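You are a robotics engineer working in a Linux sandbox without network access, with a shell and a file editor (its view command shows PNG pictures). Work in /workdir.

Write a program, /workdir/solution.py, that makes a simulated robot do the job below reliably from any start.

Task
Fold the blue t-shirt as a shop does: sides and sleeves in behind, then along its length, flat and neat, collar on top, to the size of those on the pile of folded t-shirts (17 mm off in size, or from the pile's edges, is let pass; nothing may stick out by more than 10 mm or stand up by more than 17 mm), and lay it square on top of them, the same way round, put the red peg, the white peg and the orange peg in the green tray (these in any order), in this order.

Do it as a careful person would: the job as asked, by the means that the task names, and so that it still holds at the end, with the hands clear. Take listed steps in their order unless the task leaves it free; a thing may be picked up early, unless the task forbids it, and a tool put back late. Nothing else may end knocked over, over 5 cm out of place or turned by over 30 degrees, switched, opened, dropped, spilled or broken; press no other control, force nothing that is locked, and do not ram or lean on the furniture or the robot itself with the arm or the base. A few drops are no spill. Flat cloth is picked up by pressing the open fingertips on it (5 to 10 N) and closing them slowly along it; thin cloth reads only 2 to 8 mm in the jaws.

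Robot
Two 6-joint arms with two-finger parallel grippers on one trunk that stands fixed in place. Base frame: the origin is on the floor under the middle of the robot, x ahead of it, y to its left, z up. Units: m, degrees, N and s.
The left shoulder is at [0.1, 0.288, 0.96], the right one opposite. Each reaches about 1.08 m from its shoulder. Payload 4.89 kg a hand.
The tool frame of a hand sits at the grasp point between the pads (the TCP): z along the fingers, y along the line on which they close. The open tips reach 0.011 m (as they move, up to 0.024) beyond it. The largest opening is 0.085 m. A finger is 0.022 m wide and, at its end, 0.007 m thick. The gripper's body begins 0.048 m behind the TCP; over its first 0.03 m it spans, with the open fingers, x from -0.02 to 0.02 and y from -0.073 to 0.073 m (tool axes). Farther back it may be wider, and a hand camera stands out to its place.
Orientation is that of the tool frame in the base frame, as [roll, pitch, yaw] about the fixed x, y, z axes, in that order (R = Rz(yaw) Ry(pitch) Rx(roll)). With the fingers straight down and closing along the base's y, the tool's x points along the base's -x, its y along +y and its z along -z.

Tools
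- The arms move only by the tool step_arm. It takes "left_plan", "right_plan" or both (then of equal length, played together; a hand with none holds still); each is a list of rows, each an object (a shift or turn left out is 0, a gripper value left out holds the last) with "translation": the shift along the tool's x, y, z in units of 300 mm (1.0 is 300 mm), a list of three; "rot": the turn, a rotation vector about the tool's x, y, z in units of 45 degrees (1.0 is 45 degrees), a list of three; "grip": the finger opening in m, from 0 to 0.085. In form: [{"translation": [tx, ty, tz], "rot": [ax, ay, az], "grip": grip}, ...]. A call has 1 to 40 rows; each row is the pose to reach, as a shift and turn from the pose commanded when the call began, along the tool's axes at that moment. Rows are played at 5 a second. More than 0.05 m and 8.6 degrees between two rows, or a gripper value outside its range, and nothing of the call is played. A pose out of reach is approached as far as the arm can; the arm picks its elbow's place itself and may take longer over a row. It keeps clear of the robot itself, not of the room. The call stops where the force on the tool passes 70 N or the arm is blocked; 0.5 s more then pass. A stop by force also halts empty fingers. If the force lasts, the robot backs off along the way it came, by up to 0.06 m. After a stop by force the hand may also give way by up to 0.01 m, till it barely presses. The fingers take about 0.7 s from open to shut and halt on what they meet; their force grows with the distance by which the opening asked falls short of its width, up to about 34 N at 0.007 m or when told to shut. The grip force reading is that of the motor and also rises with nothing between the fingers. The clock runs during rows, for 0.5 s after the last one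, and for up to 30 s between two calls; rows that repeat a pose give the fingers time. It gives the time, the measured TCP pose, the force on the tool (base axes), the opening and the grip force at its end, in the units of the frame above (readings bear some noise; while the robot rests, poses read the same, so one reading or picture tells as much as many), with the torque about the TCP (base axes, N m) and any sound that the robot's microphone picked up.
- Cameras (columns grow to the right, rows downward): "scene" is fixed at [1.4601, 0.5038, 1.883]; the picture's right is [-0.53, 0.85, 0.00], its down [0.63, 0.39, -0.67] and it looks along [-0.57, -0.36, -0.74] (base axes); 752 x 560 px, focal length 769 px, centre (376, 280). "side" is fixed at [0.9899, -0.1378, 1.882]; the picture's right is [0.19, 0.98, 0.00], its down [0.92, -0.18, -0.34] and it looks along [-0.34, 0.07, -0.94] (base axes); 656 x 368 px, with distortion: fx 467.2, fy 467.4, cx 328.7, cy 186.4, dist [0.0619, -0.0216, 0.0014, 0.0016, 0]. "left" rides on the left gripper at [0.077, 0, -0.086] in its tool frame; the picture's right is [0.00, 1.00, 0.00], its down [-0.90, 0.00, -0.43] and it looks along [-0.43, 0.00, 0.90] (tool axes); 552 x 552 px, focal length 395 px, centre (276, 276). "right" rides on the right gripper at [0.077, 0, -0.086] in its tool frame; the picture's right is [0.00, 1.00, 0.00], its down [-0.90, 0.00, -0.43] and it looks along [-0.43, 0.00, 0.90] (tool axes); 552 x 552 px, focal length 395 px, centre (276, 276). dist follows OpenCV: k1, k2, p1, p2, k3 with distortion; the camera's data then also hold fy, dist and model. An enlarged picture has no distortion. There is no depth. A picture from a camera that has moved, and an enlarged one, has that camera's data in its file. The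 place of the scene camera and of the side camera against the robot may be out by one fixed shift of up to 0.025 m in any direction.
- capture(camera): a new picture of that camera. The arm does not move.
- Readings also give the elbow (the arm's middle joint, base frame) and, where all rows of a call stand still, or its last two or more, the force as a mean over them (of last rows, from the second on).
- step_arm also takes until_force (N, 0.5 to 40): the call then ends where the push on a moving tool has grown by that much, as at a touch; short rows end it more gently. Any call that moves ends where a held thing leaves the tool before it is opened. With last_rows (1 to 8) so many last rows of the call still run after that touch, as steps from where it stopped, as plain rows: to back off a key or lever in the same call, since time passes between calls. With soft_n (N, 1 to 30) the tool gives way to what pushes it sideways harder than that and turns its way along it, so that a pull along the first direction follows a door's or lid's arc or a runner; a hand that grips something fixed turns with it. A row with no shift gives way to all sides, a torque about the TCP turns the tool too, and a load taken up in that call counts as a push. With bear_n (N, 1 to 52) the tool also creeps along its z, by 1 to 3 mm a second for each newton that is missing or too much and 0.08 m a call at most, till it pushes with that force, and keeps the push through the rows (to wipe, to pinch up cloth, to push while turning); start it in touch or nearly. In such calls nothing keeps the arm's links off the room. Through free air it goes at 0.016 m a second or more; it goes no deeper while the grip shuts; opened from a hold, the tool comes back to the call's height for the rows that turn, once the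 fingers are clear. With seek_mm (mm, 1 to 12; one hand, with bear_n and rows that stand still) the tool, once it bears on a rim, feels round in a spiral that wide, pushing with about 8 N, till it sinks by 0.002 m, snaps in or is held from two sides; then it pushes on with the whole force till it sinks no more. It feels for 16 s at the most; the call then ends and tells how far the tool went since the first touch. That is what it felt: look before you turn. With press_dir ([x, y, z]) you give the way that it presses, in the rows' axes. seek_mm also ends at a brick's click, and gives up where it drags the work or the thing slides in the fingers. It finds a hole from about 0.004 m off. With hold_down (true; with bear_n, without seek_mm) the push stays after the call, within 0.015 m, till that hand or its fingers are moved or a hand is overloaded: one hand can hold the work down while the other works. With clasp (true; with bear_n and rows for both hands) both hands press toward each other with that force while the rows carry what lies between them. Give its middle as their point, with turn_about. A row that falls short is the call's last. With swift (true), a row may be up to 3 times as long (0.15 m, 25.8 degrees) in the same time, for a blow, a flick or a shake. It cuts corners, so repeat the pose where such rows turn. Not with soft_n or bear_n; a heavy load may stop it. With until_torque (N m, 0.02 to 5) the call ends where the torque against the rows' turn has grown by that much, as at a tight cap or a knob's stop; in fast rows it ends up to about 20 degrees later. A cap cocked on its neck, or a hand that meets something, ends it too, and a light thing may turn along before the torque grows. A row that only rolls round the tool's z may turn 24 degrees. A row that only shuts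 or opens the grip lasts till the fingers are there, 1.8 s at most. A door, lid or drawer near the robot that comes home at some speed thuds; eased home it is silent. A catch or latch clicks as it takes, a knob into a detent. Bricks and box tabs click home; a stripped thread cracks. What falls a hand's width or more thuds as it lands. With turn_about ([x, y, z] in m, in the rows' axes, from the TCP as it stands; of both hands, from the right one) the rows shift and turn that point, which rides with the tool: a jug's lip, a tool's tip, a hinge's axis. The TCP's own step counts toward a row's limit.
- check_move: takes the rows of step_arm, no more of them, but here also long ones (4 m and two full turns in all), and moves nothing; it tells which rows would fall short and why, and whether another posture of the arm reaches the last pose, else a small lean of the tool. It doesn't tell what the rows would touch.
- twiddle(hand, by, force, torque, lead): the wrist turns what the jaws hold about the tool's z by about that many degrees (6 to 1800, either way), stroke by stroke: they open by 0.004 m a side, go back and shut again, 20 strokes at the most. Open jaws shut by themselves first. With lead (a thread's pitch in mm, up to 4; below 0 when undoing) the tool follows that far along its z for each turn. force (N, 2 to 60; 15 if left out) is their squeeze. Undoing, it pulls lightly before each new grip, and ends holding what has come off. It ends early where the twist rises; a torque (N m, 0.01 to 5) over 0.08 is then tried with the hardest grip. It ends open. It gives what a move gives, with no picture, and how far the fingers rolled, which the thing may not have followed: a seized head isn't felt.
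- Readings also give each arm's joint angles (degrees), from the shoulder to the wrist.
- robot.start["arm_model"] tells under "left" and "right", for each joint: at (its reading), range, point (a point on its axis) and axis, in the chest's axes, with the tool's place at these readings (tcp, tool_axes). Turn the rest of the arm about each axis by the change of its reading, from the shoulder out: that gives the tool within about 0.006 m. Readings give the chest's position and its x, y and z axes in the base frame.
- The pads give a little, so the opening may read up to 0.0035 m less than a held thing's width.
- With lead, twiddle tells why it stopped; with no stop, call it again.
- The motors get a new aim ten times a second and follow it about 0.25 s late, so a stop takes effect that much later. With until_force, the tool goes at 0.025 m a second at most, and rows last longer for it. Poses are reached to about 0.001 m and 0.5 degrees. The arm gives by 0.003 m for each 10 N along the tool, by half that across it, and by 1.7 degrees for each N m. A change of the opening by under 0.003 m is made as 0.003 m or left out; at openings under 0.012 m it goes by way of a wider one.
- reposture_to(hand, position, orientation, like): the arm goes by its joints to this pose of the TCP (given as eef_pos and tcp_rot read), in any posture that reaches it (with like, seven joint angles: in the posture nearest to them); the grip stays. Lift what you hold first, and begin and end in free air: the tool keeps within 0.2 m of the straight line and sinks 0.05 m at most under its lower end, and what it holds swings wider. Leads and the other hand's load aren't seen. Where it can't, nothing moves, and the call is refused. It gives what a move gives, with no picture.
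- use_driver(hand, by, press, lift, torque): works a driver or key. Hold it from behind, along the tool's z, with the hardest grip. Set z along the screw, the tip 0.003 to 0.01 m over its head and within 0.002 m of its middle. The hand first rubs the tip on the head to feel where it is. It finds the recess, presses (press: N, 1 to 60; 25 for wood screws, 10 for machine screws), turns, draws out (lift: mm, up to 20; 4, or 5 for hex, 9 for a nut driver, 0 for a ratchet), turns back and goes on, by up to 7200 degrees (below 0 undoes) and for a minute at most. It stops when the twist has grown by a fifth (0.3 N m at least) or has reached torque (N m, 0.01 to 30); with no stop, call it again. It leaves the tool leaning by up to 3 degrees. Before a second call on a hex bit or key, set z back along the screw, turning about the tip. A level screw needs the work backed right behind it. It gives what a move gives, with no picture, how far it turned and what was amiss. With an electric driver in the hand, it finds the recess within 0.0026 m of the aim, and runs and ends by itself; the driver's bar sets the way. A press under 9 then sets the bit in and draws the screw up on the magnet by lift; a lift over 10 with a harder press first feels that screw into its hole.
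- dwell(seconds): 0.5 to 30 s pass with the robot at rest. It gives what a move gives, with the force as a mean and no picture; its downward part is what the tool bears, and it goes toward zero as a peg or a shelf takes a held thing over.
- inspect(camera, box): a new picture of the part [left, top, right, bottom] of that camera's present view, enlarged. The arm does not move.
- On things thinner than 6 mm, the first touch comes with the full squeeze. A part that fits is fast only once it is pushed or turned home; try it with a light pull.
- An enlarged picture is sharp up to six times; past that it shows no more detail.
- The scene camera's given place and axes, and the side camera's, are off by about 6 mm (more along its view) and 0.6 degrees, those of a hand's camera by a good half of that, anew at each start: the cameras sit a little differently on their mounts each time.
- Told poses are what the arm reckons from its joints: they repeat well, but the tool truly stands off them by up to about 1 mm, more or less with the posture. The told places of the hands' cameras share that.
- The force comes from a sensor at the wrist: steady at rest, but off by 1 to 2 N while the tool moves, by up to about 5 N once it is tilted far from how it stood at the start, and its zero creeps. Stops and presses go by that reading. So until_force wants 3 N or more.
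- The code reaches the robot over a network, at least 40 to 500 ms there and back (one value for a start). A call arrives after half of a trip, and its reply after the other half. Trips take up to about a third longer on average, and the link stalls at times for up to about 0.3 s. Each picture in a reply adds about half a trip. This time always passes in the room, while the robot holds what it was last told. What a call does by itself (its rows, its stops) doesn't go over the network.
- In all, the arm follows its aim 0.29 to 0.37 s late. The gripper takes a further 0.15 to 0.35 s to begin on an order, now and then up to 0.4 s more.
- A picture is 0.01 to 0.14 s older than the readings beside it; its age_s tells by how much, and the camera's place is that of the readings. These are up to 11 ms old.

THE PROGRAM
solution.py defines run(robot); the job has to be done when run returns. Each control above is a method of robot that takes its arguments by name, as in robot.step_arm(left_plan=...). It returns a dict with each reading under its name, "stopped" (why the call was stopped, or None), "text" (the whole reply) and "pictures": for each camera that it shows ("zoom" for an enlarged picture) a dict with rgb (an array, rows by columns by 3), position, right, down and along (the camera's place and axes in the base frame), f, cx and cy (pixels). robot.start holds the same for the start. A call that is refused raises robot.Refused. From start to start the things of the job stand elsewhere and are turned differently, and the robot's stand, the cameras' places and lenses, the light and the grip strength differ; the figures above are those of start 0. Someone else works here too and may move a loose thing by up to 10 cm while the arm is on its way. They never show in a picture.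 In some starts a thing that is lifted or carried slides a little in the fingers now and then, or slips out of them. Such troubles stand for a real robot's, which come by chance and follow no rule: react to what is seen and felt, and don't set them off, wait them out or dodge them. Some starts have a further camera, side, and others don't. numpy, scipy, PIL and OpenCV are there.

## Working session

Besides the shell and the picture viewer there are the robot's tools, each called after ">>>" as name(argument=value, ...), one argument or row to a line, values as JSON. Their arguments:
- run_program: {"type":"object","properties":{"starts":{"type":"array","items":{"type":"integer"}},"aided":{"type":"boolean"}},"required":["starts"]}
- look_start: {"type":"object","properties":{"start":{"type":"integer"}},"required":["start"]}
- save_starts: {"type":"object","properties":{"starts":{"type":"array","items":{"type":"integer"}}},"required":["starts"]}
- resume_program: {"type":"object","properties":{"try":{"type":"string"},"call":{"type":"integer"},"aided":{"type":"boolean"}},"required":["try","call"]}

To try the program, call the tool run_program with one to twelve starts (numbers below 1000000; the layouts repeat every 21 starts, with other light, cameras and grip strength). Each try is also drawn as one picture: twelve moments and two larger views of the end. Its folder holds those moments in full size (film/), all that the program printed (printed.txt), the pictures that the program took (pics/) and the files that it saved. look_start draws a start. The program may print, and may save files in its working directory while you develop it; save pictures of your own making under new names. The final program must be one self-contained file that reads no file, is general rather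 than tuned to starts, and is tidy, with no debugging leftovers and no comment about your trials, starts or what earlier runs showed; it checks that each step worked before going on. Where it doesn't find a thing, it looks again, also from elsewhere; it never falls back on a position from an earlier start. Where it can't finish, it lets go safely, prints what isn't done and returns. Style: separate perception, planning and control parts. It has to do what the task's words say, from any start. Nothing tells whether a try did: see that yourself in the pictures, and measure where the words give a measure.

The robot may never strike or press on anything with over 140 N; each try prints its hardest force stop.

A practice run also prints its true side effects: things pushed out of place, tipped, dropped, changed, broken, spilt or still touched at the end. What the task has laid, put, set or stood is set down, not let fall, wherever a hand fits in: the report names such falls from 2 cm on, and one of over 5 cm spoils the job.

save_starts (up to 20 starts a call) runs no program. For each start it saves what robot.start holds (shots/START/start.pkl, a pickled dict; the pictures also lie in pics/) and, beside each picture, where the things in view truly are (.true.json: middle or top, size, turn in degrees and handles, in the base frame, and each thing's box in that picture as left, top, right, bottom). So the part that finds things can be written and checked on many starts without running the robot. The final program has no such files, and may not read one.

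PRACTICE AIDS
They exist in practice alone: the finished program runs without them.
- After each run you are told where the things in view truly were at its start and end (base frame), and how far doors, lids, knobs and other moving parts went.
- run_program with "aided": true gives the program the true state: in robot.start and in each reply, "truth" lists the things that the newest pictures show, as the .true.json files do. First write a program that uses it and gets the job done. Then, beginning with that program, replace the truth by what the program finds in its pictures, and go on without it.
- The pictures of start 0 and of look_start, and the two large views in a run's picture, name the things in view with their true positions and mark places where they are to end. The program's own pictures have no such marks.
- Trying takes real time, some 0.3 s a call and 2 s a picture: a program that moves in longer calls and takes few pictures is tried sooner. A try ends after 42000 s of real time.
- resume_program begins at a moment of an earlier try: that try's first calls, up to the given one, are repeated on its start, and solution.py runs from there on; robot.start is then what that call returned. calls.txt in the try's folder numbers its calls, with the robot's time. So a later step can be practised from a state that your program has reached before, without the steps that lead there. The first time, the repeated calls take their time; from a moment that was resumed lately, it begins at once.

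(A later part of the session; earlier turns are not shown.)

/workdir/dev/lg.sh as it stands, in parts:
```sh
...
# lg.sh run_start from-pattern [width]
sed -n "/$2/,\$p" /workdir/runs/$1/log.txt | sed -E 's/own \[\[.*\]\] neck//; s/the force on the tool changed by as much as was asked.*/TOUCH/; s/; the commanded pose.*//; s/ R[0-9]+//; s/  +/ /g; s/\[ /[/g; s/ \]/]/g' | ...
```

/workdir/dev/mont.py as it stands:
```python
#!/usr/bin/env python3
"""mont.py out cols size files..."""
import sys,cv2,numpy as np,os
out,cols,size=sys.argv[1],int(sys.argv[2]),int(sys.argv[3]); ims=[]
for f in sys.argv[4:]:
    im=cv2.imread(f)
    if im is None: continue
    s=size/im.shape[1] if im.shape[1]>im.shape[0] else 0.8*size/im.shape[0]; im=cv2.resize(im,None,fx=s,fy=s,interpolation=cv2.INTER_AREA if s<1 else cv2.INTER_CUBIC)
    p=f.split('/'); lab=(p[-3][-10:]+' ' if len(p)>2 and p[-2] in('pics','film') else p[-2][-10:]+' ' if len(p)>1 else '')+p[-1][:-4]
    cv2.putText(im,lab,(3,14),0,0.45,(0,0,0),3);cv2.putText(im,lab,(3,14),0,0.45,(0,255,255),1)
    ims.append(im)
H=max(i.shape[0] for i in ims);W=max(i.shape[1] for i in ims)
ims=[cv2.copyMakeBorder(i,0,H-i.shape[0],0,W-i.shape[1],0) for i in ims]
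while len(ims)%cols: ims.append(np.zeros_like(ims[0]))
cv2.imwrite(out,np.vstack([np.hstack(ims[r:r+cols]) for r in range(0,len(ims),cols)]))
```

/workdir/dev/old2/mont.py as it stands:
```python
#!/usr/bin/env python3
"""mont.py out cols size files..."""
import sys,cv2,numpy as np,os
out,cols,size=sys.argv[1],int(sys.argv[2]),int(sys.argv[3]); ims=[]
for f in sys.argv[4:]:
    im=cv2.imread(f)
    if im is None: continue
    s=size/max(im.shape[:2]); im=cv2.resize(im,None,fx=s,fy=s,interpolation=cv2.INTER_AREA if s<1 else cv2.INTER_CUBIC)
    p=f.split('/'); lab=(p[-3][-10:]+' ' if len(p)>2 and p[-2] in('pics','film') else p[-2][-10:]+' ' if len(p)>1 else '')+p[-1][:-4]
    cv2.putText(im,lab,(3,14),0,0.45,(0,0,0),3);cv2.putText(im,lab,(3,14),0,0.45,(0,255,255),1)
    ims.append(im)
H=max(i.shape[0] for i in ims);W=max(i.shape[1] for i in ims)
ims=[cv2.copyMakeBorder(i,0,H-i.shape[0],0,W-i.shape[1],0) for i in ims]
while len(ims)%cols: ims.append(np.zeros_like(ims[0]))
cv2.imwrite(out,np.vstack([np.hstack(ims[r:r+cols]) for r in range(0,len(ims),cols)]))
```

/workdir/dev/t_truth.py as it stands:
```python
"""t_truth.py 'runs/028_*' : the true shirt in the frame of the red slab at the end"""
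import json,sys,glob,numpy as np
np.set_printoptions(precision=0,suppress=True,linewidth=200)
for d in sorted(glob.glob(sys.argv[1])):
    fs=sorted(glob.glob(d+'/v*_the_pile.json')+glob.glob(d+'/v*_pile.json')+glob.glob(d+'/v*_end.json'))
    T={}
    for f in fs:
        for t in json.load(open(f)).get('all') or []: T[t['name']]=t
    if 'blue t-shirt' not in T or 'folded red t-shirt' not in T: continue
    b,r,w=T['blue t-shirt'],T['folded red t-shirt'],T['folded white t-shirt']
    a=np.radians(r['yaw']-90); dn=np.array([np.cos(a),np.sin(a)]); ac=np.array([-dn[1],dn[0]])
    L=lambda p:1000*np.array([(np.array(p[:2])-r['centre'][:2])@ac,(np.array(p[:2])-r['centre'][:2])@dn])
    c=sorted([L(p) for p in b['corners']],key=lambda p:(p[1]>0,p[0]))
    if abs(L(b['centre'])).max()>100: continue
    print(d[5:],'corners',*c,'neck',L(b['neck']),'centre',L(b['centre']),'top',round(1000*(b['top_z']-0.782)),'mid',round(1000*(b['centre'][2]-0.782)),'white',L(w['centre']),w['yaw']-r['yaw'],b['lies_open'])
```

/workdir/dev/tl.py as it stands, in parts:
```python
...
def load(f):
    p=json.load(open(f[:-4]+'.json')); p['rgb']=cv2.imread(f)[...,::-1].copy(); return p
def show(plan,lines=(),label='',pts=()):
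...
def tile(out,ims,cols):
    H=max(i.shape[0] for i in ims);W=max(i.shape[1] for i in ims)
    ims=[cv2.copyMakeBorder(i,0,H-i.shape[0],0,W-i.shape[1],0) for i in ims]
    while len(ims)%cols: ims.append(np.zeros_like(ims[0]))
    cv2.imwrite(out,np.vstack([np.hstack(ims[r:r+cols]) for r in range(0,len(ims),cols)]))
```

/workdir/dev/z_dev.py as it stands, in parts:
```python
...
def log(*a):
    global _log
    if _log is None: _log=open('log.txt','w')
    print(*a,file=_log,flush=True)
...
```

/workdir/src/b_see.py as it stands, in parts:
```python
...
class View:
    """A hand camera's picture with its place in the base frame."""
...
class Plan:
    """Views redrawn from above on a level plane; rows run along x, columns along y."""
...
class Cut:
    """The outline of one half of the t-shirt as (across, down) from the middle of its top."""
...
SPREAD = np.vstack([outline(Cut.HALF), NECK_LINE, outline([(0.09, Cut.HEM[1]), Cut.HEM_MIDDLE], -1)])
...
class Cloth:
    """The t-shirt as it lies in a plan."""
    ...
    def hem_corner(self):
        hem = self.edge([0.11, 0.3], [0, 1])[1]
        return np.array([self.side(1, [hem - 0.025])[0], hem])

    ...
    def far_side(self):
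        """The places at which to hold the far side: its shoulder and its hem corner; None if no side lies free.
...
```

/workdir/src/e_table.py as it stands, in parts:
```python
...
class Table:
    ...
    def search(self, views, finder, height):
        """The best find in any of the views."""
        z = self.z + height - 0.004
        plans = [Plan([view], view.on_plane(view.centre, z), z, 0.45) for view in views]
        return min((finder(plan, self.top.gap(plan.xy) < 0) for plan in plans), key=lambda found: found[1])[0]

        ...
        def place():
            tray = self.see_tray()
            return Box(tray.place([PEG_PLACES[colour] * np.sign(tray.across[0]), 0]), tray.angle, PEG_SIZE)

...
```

View /workdir/start0/pics/000_scene.png

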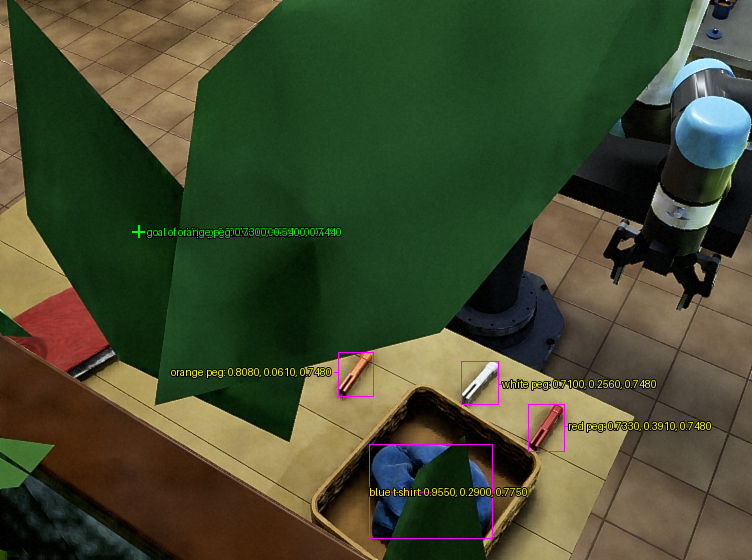

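```bash
cd /workdir && cat > dev/t_pull.py <<'E'
import json,sys,glob,re,numpy as np
np.set_printoptions(precision=0,suppress=True,linewidth=200)
for d in sorted(glob.glob(sys.argv[1])):
    fs=sorted(glob.glob(d+'/v*.json'))
    k=[i for i,f in enumerate(fs) if re.search(r'v\d+_pile.json',f)]
    if not k: continue
    T=lambda f:{t['name']:t for t in json.load(open(f))['all']}
    bf=[f for f in fs[:k[0]] if 'the_pile' in f][-1]
    before=T(bf); after=T(fs[k[0]]); last=T([f for f in fs if 'the_pile' in f][-1])
    n=int(re.search(r'v(\d+)',bf).group(1)); L=open(d+'/log.txt').read()
    m=re.search(rf'#{n} PIC.*\n.*found pile \[(.*)\] (.*)',L); seen=np.array(m.group(1).split(),float); ang=float(m.group(2))
    r=before['folded red t-shirt']; a=np.radians(r['yaw']-90); dn=np.array([np.cos(a),np.sin(a)]); ac=np.array([-dn[1],dn[0]])
    Lc=lambda p:1000*np.array([(np.array(p[:2])-r['centre'][:2])@ac,(np.array(p[:2])-r['centre'][:2])@dn])
    g=lambda T,n:T.get(n,{'centre':[np.nan]*3,'yaw':np.nan})
    print(d[5:],'seen',Lc(seen),round((ang-(r['yaw']-90)+180)%360-180,1),'white before',Lc(before['folded white t-shirt']['centre']),'| after red',Lc(g(after,'folded red t-shirt')['centre']),g(after,'folded red t-shirt')['yaw']-r['yaw'],'white',Lc(g(after,'folded white t-shirt')['centre']))
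E
python dev/t_pull.py "runs/028_*"
```

```text
028_start42 seen [-0. -5.] 0.8 white before [3. 2.] | after red [0. 0.] 0.0 white [3. 2.]
028_start43 seen [ 1. -5.] 1.4 white before [4. 2.] | after red [0. 0.] 0.0 white [4. 2.]
028_start45 seen [-2. -6.] 1.5 white before [16. 10.] | after red [0. 0.] 0.0 white [16. 10.]
028_start46 seen [ 1. -6.] 1.6 white before [3. 3.] | after red [0. 0.] 0.0 white [3. 3.]
028_start47 seen [-5.  2.] 0.0 white before [4. 1.] | after red [0. 0.] 0.0 white [4. 1.]
028_start51 seen [-4. -3.] 0.3 white before [3. 2.] | after red [0. 0.] 0.0 white [3. 2.]
028_start53 seen [-0. -3.] 1.4 white before [3. 3.] | after red [0. 0.] 0.0 white [3. 3.]
028_start54 seen [-2. -2.] 0.9 white before [4. 2.] | after red [0. 0.] 0.0 white [4. 2.]
028_start59 seen [ 1. -3.] 0.5 white before [6. 0.] | after red [0. 0.] 0.0 white [6. 0.]
028_start61 seen [-1. -2.] 0.9 white before [5. 0.] | after red [0. 0.] 0.0 white [5. 0.]
```

```bash
cd /workdir && sed -e "s#glob.glob(d+'/v\*_the_pile.json')+glob.glob(d+'/v\*_pile.json')+glob.glob(d+'/v\*_end.json')#glob.glob(d+'/v???_pile.json')#" dev/t_truth.py > tmp/tt.py && python tmp/tt.py "runs/028_*"; grep -h -E "^   off" runs/028_*/log.txt; python dev/mont.py tmp/a.png 4 500 runs/028_start*/v*_obl.png
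```

```text
028_start42 corners [-91. -87.] [ 98. -78.] [-82. 109.] [ 95. 105.] neck [  -8. -111.] centre [ 1. 10.] top 32 mid 12 white [3. 2.] -3.0 0.27
028_start43 corners [-94. -95.] [  89. -100.] [-82. 112.] [ 87. 108.] neck [ -14. -108.] centre [-2. 10.] top 35 mid 13 white [4. 2.] -3.0 0.28
028_start45 corners [-100.  -93.] [  79. -115.] [-83. 114.] [ 92. 106.] neck [ -10. -115.] centre [-7.  9.] top 31 mid 12 white [16. 10.] -6.0 0.29
028_start46 corners [-88. -91.] [  87. -100.] [-79. 114.] [ 95. 103.] neck [ -15. -102.] centre [-1. 11.] top 34 mid 12 white [3. 3.] -3.0 0.27
028_start47 corners [-89. -96.] [ 75. -96.] [-87. 117.] [ 80. 119.] neck [   6. -105.] centre [-4. 17.] top 30 mid 12 white [4. 1.] -3.0 0.27
028_start51 corners [-96. -88.] [ 90. -79.] [-88. 118.] [ 78. 115.] neck [-11. -96.] centre [-3. 17.] top 39 mid 12 white [3. 2.] -3.0 0.27
028_start53 corners [-97. -86.] [ 80. -99.] [-78. 113.] [ 92. 105.] neck [ -20. -105.] centre [-1. 12.] top 36 mid 12 white [3. 3.] -3.0 0.28
028_start54 corners [ -76. -100.] [  86. -106.] [-89. 117.] [ 82. 122.] neck [   7. -117.] centre [-3. 14.] top 32 mid 11 white [4. 2.] -3.0 0.3
028_start59 corners [-95. -92.] [  94. -109.] [-84. 114.] [ 93. 116.] neck [  12. -120.] centre [-1. 10.] top 34 mid 12 white [6. 0.] -4.0 0.31
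028_start61 corners [-86. -87.] [ 94. -84.] [-87. 116.] [ 83. 119.] neck [  8. -90.] centre [-4. 21.] top 32 mid 12 white [5. 0.] -4.0 0.27
   off [0.003 0.004] 0.7611045947419939
   off [0.002 0.008] -0.7230451177231885
   off [-0.005  0.004] 1.6533017640204548
   off [0.002 0.008] 0.23062273053068338
   off [-0.006  0.01 ] -0.8196031763159226
   off [0.    0.015] -0.68626785282828
   off [-0.     0.008] 2.9883226222119674
   off [0.002 0.007] -1.8889168321165926
   off [0.004 0.005] -0.42633312877825347
   off [-0.002  0.018] -0.9428969954263948
```

View /workdir/tmp/a.png

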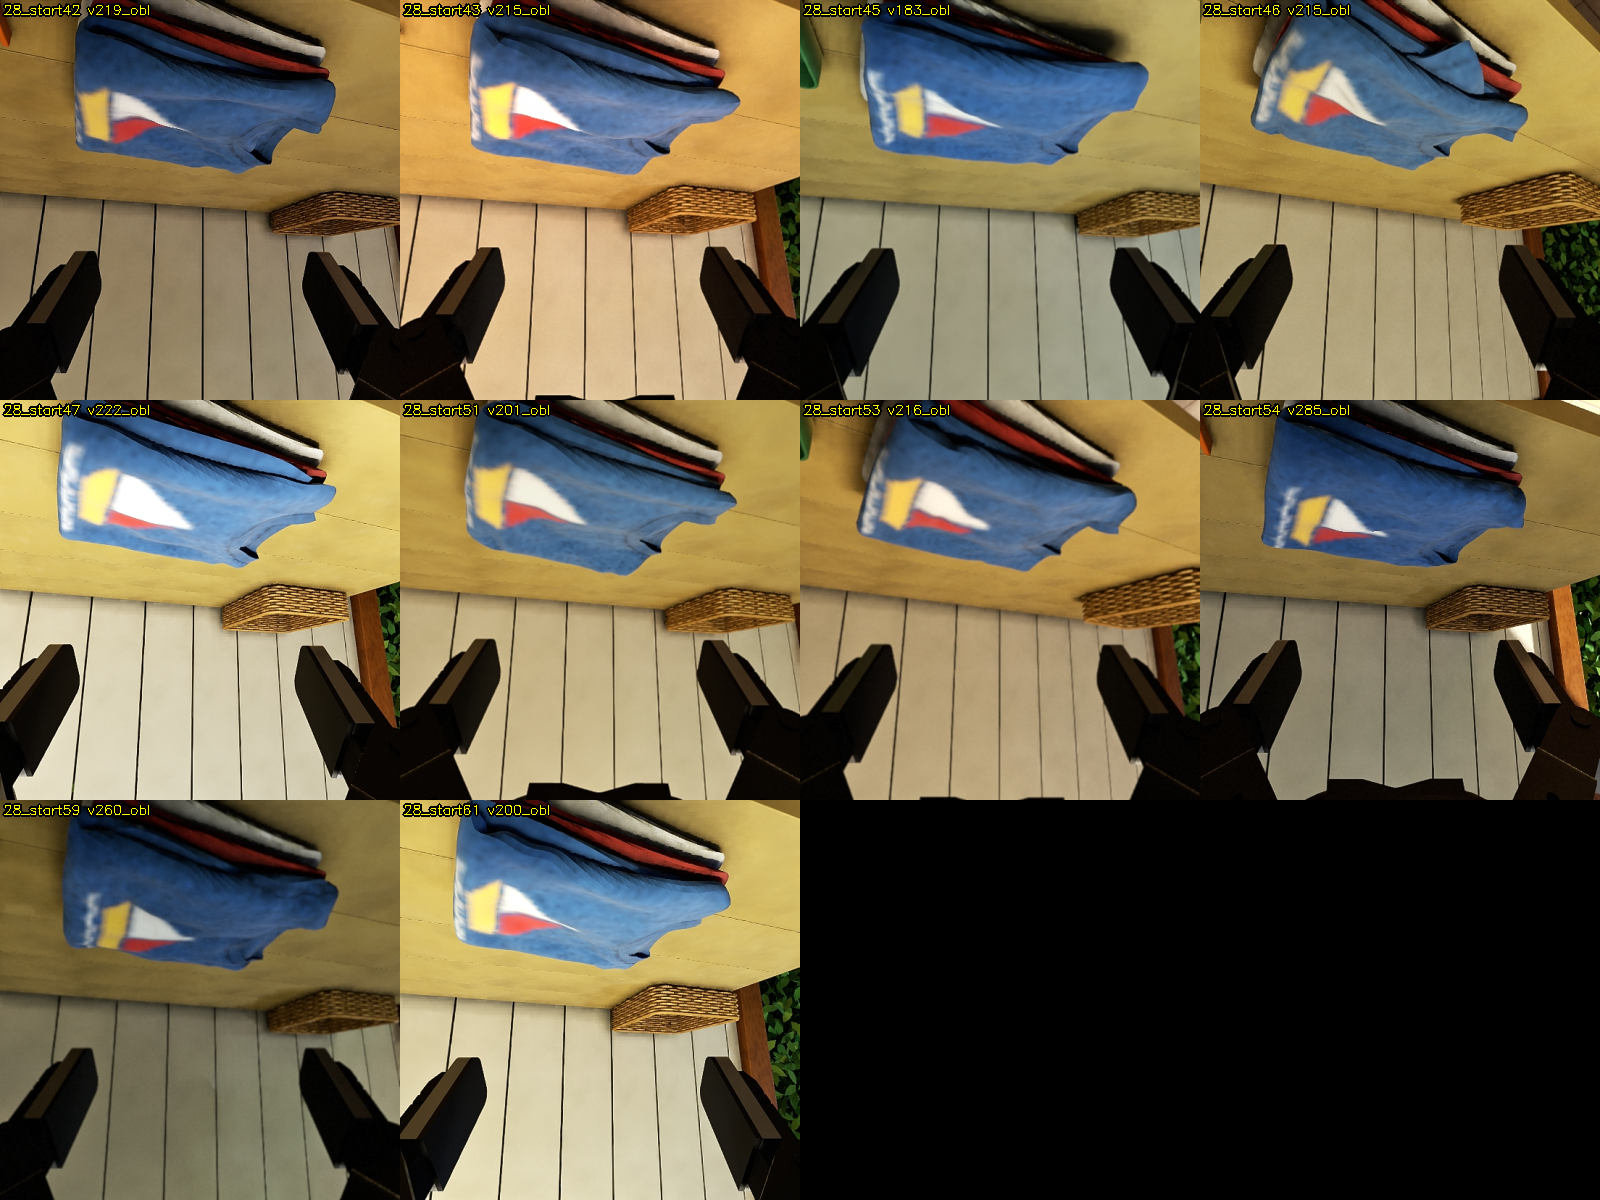

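```bash
cd /workdir && cat dev/pl.py | head -30; files=""; for s in 42 46 53 43 47 54 59 45 51 55 61; do files="$files $(ls runs/028_start$s/*_one.png | tail -1)"; done; python dev/pl.py 4 1.2 0.3 $files
```

```text
"""pl.py cols step half files...: top-down views"""
import sys; sys.path.insert(0,'/workdir/dev')
from t_fit import *
import os
cols,step,half=int(sys.argv[1]),float(sys.argv[2])/1000,float(sys.argv[3]); ims=[]
for f in sys.argv[4:]:
    if not os.path.exists(f): continue
    p=load(f); v=View(p); t=p.get('truth'); c=v.on_plane(v.centre,0.745)
    if t and norm(np.array(t['centre'][:2])-c)<0.2: c=t['centre']
    z=0.79 if 'pile' in f else 0.745
    plan=Plan([v],c,z,half,step); im=show(plan,label=f.split('/')[-2].replace('start','')+' '+f.split('/')[-1][:-4])
    if t:
        for k,q in enumerate(t['own_corners']+[t['neck']]):
            r,cc=im.shape[0]-(np.array(q[:2])-plan.corner)/step; cv2.putText(im,'0123n'[k],(int(cc)-4,int(r)+4),0,0.4,(0,255,255),1)
    ims.append(im)
tile('/workdir/tmp/a.png',ims,cols)
```

View /workdir/tmp/a.png

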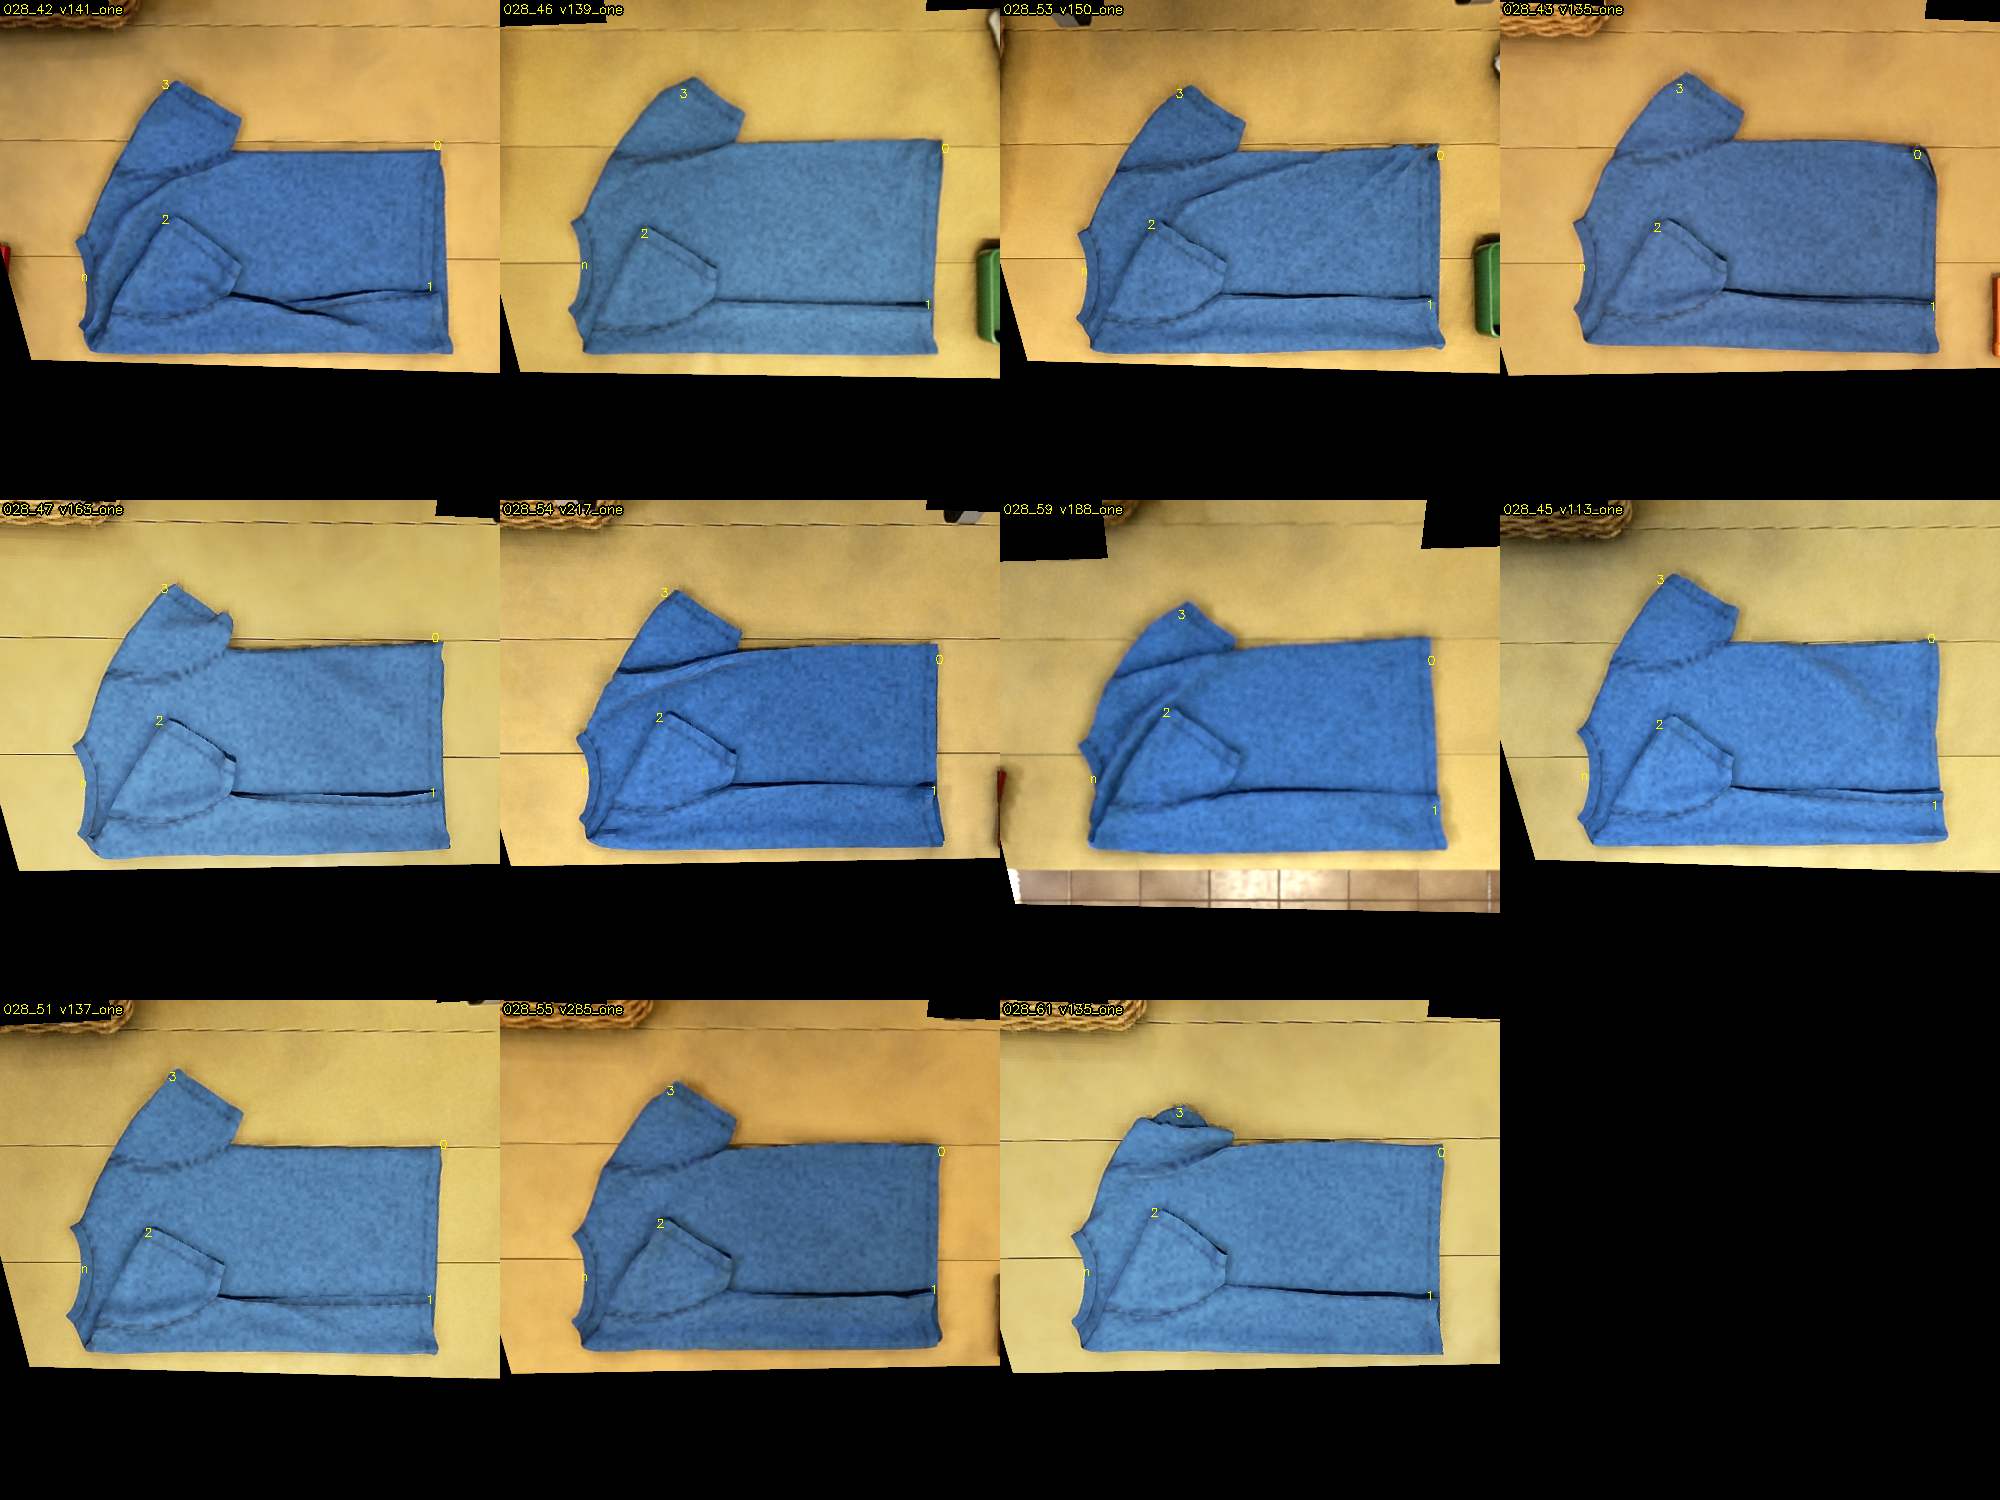

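```bash
cd /workdir && cat > dev/t_first.py <<'E'
"""t_first.py dirs: the state before the first fold with the pinch points, and after"""
exec(open('/workdir/dev/t_state.py').read().split("def one")[0])
import re
def one(d):
    fs=sorted(glob.glob(d+'/v*.png')); k=[i for i,f in enumerate(fs) if f.endswith('_one.png')][-1]
    f=[x for x in fs[:k] if x.endswith('state.png')][-1]
    p=load(f); v=View(p,np.array(p.get('gains',1.0))); c=np.array(p['truth']['centre'][:2])
    plan=Plan([v],c,0.744,0.26,0.0011); cl=Cloth(plan,True); cl.far_side(); corner=cl.hem_corner()
    holds=cl.frame.place([[0.092,0.04],corner-[Cut.HEM[0]-0.092,0.016]])
    lines=[(cl.frame.place(SPREAD[:,:2]),(255,255,255)),(cl.frame.place([[0,k] for k in np.arange(0,.42,.004)]),(0,255,0))]+[([p+k*cl.frame.across for k in np.arange(-.02,.02,.001)],(0,0,255)) for p in holds]
    return show(plan,lines,f[9:])
from multiprocessing import Pool
tile('/workdir/tmp/a.png',Pool(2).map(one,sys.argv[1:]),4)
E
python dev/t_first.py runs/028_start{42,46,53,43,47,54,59,45,51,55,61}
```

```text
(no output)
```

View /workdir/tmp/a.png

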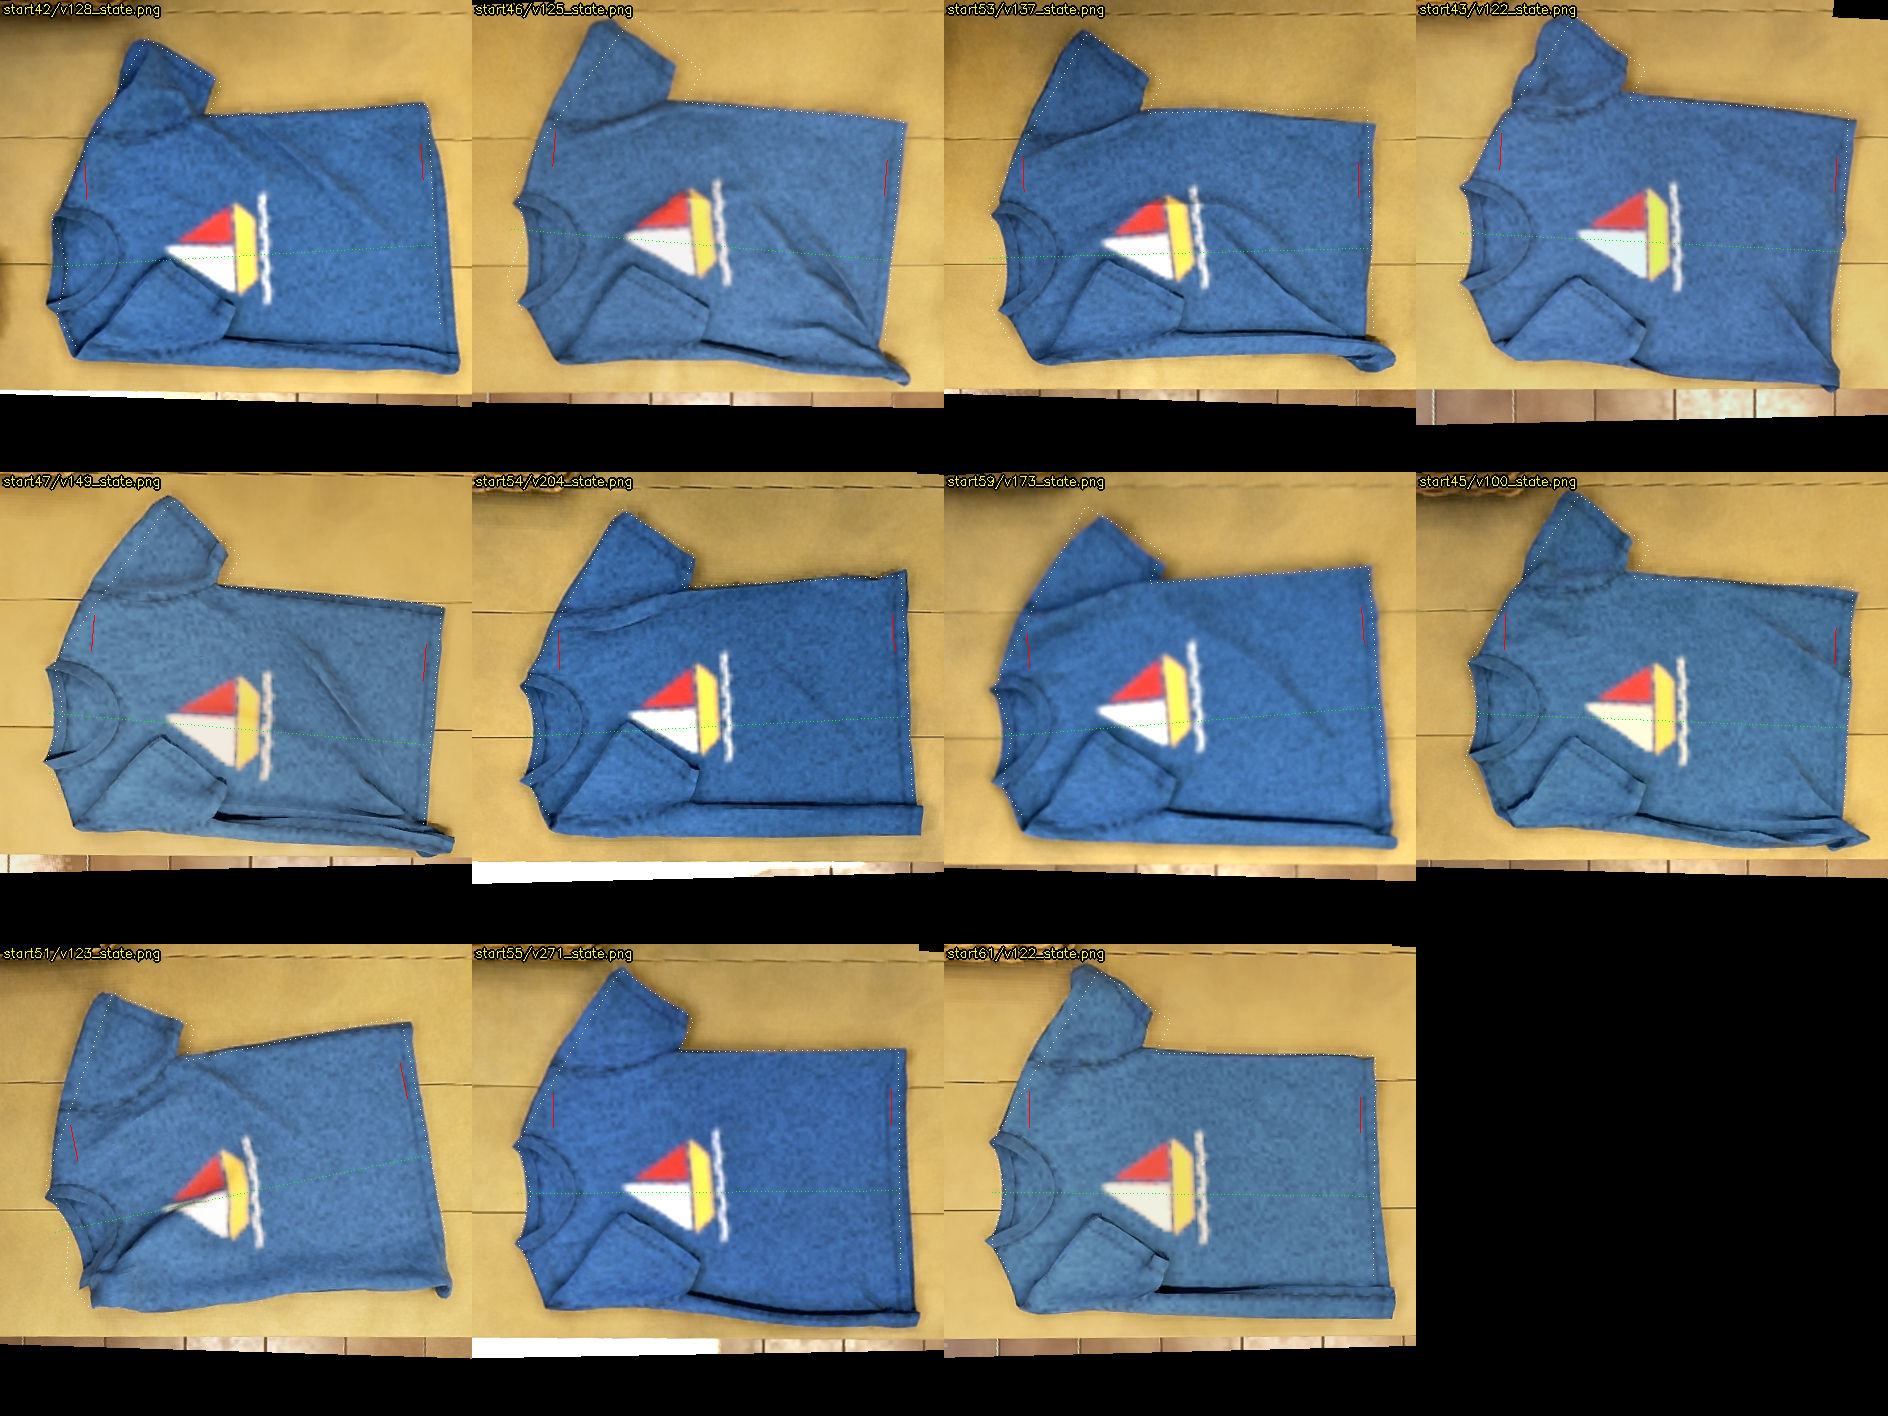

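```bash
cd /workdir && files=""; for s in 42 46 53 43 47 54 59 45 51 55 61; do files="$files $(ls runs/028_start$s/*_strip.png | tail -1)"; done; python dev/pl.py 4 1.0 0.25 $files; python - <<'E'
import cv2,numpy as np
a=cv2.imread('/workdir/tmp/a.png'); a=np.vstack([np.vstack([a[r*500:r*500+18],a[r*500+120:r*500+380]]) for r in range(3)]); cv2.imwrite('/workdir/tmp/b.png',a)
E
files=""; for s in 42 46 53 43 47 54 59 45 51 55 61; do files="$files $(ls runs/028_start$s/*_front.png | tail -1)"; done; python dev/pl.py 6 1.0 0.165 $files;  python - <<'E'
import cv2,numpy as np
a=cv2.imread('/workdir/tmp/a.png');b=cv2.imread('/workdir/tmp/b.png'); a=cv2.copyMakeBorder(a,0,0,0,b.shape[1]-a.shape[1],0); cv2.imwrite('/workdir/tmp/a.png',np.vstack([b,a]))
E
for s in 42 46 53 43 47 54 59 45 51 55 61; do echo $s $(grep -E "^   folded" runs/028_start$s/log.txt | sed -E 's/.*\] (-?[0-9.]+) \[(.*)\] sides.*/\2|/'); done
```

```text
42 0.175 0.439| 0.176 0.232| 0.179 0.229| 0.179 0.229| 0.179 0.23 | 0.18 0.228|
46 0.174 0.432| 0.179 0.22 | 0.181 0.22 | 0.179 0.221| 0.18 0.22| 0.18 0.225|
53 0.172 0.431| 0.18 0.224| 0.178 0.222| 0.178 0.222| 0.182 0.221|
43 0.176 0.428| 0.177 0.222| 0.177 0.22 | 0.177 0.221| 0.178 0.228| 0.182 0.221|
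47 0.168 0.441| 0.168 0.22 | 0.166 0.232| 0.166 0.232| 0.172 0.235|
54 0.176 0.428| 0.18 0.232| 0.182 0.235| 0.183 0.235| 0.183 0.236|
59 0.182 0.417| 0.183 0.24 | 0.178 0.236| 0.18 0.239| 0.179 0.238| 0.179 0.239| 0.183 0.238|
45 0.178 0.425| 0.189 0.236| 0.178 0.227| 0.178 0.228| 0.179 0.228| 0.187 0.234|
51 0.175 0.434| 0.174 0.222| 0.178 0.225| 0.178 0.226| 0.178 0.225| 0.18 0.217|
55 0.176 0.428| 0.209 0.216|
61 0.172 0.434| 0.172 0.228| 0.166 0.217| 0.167 0.218| 0.176 0.223|
```

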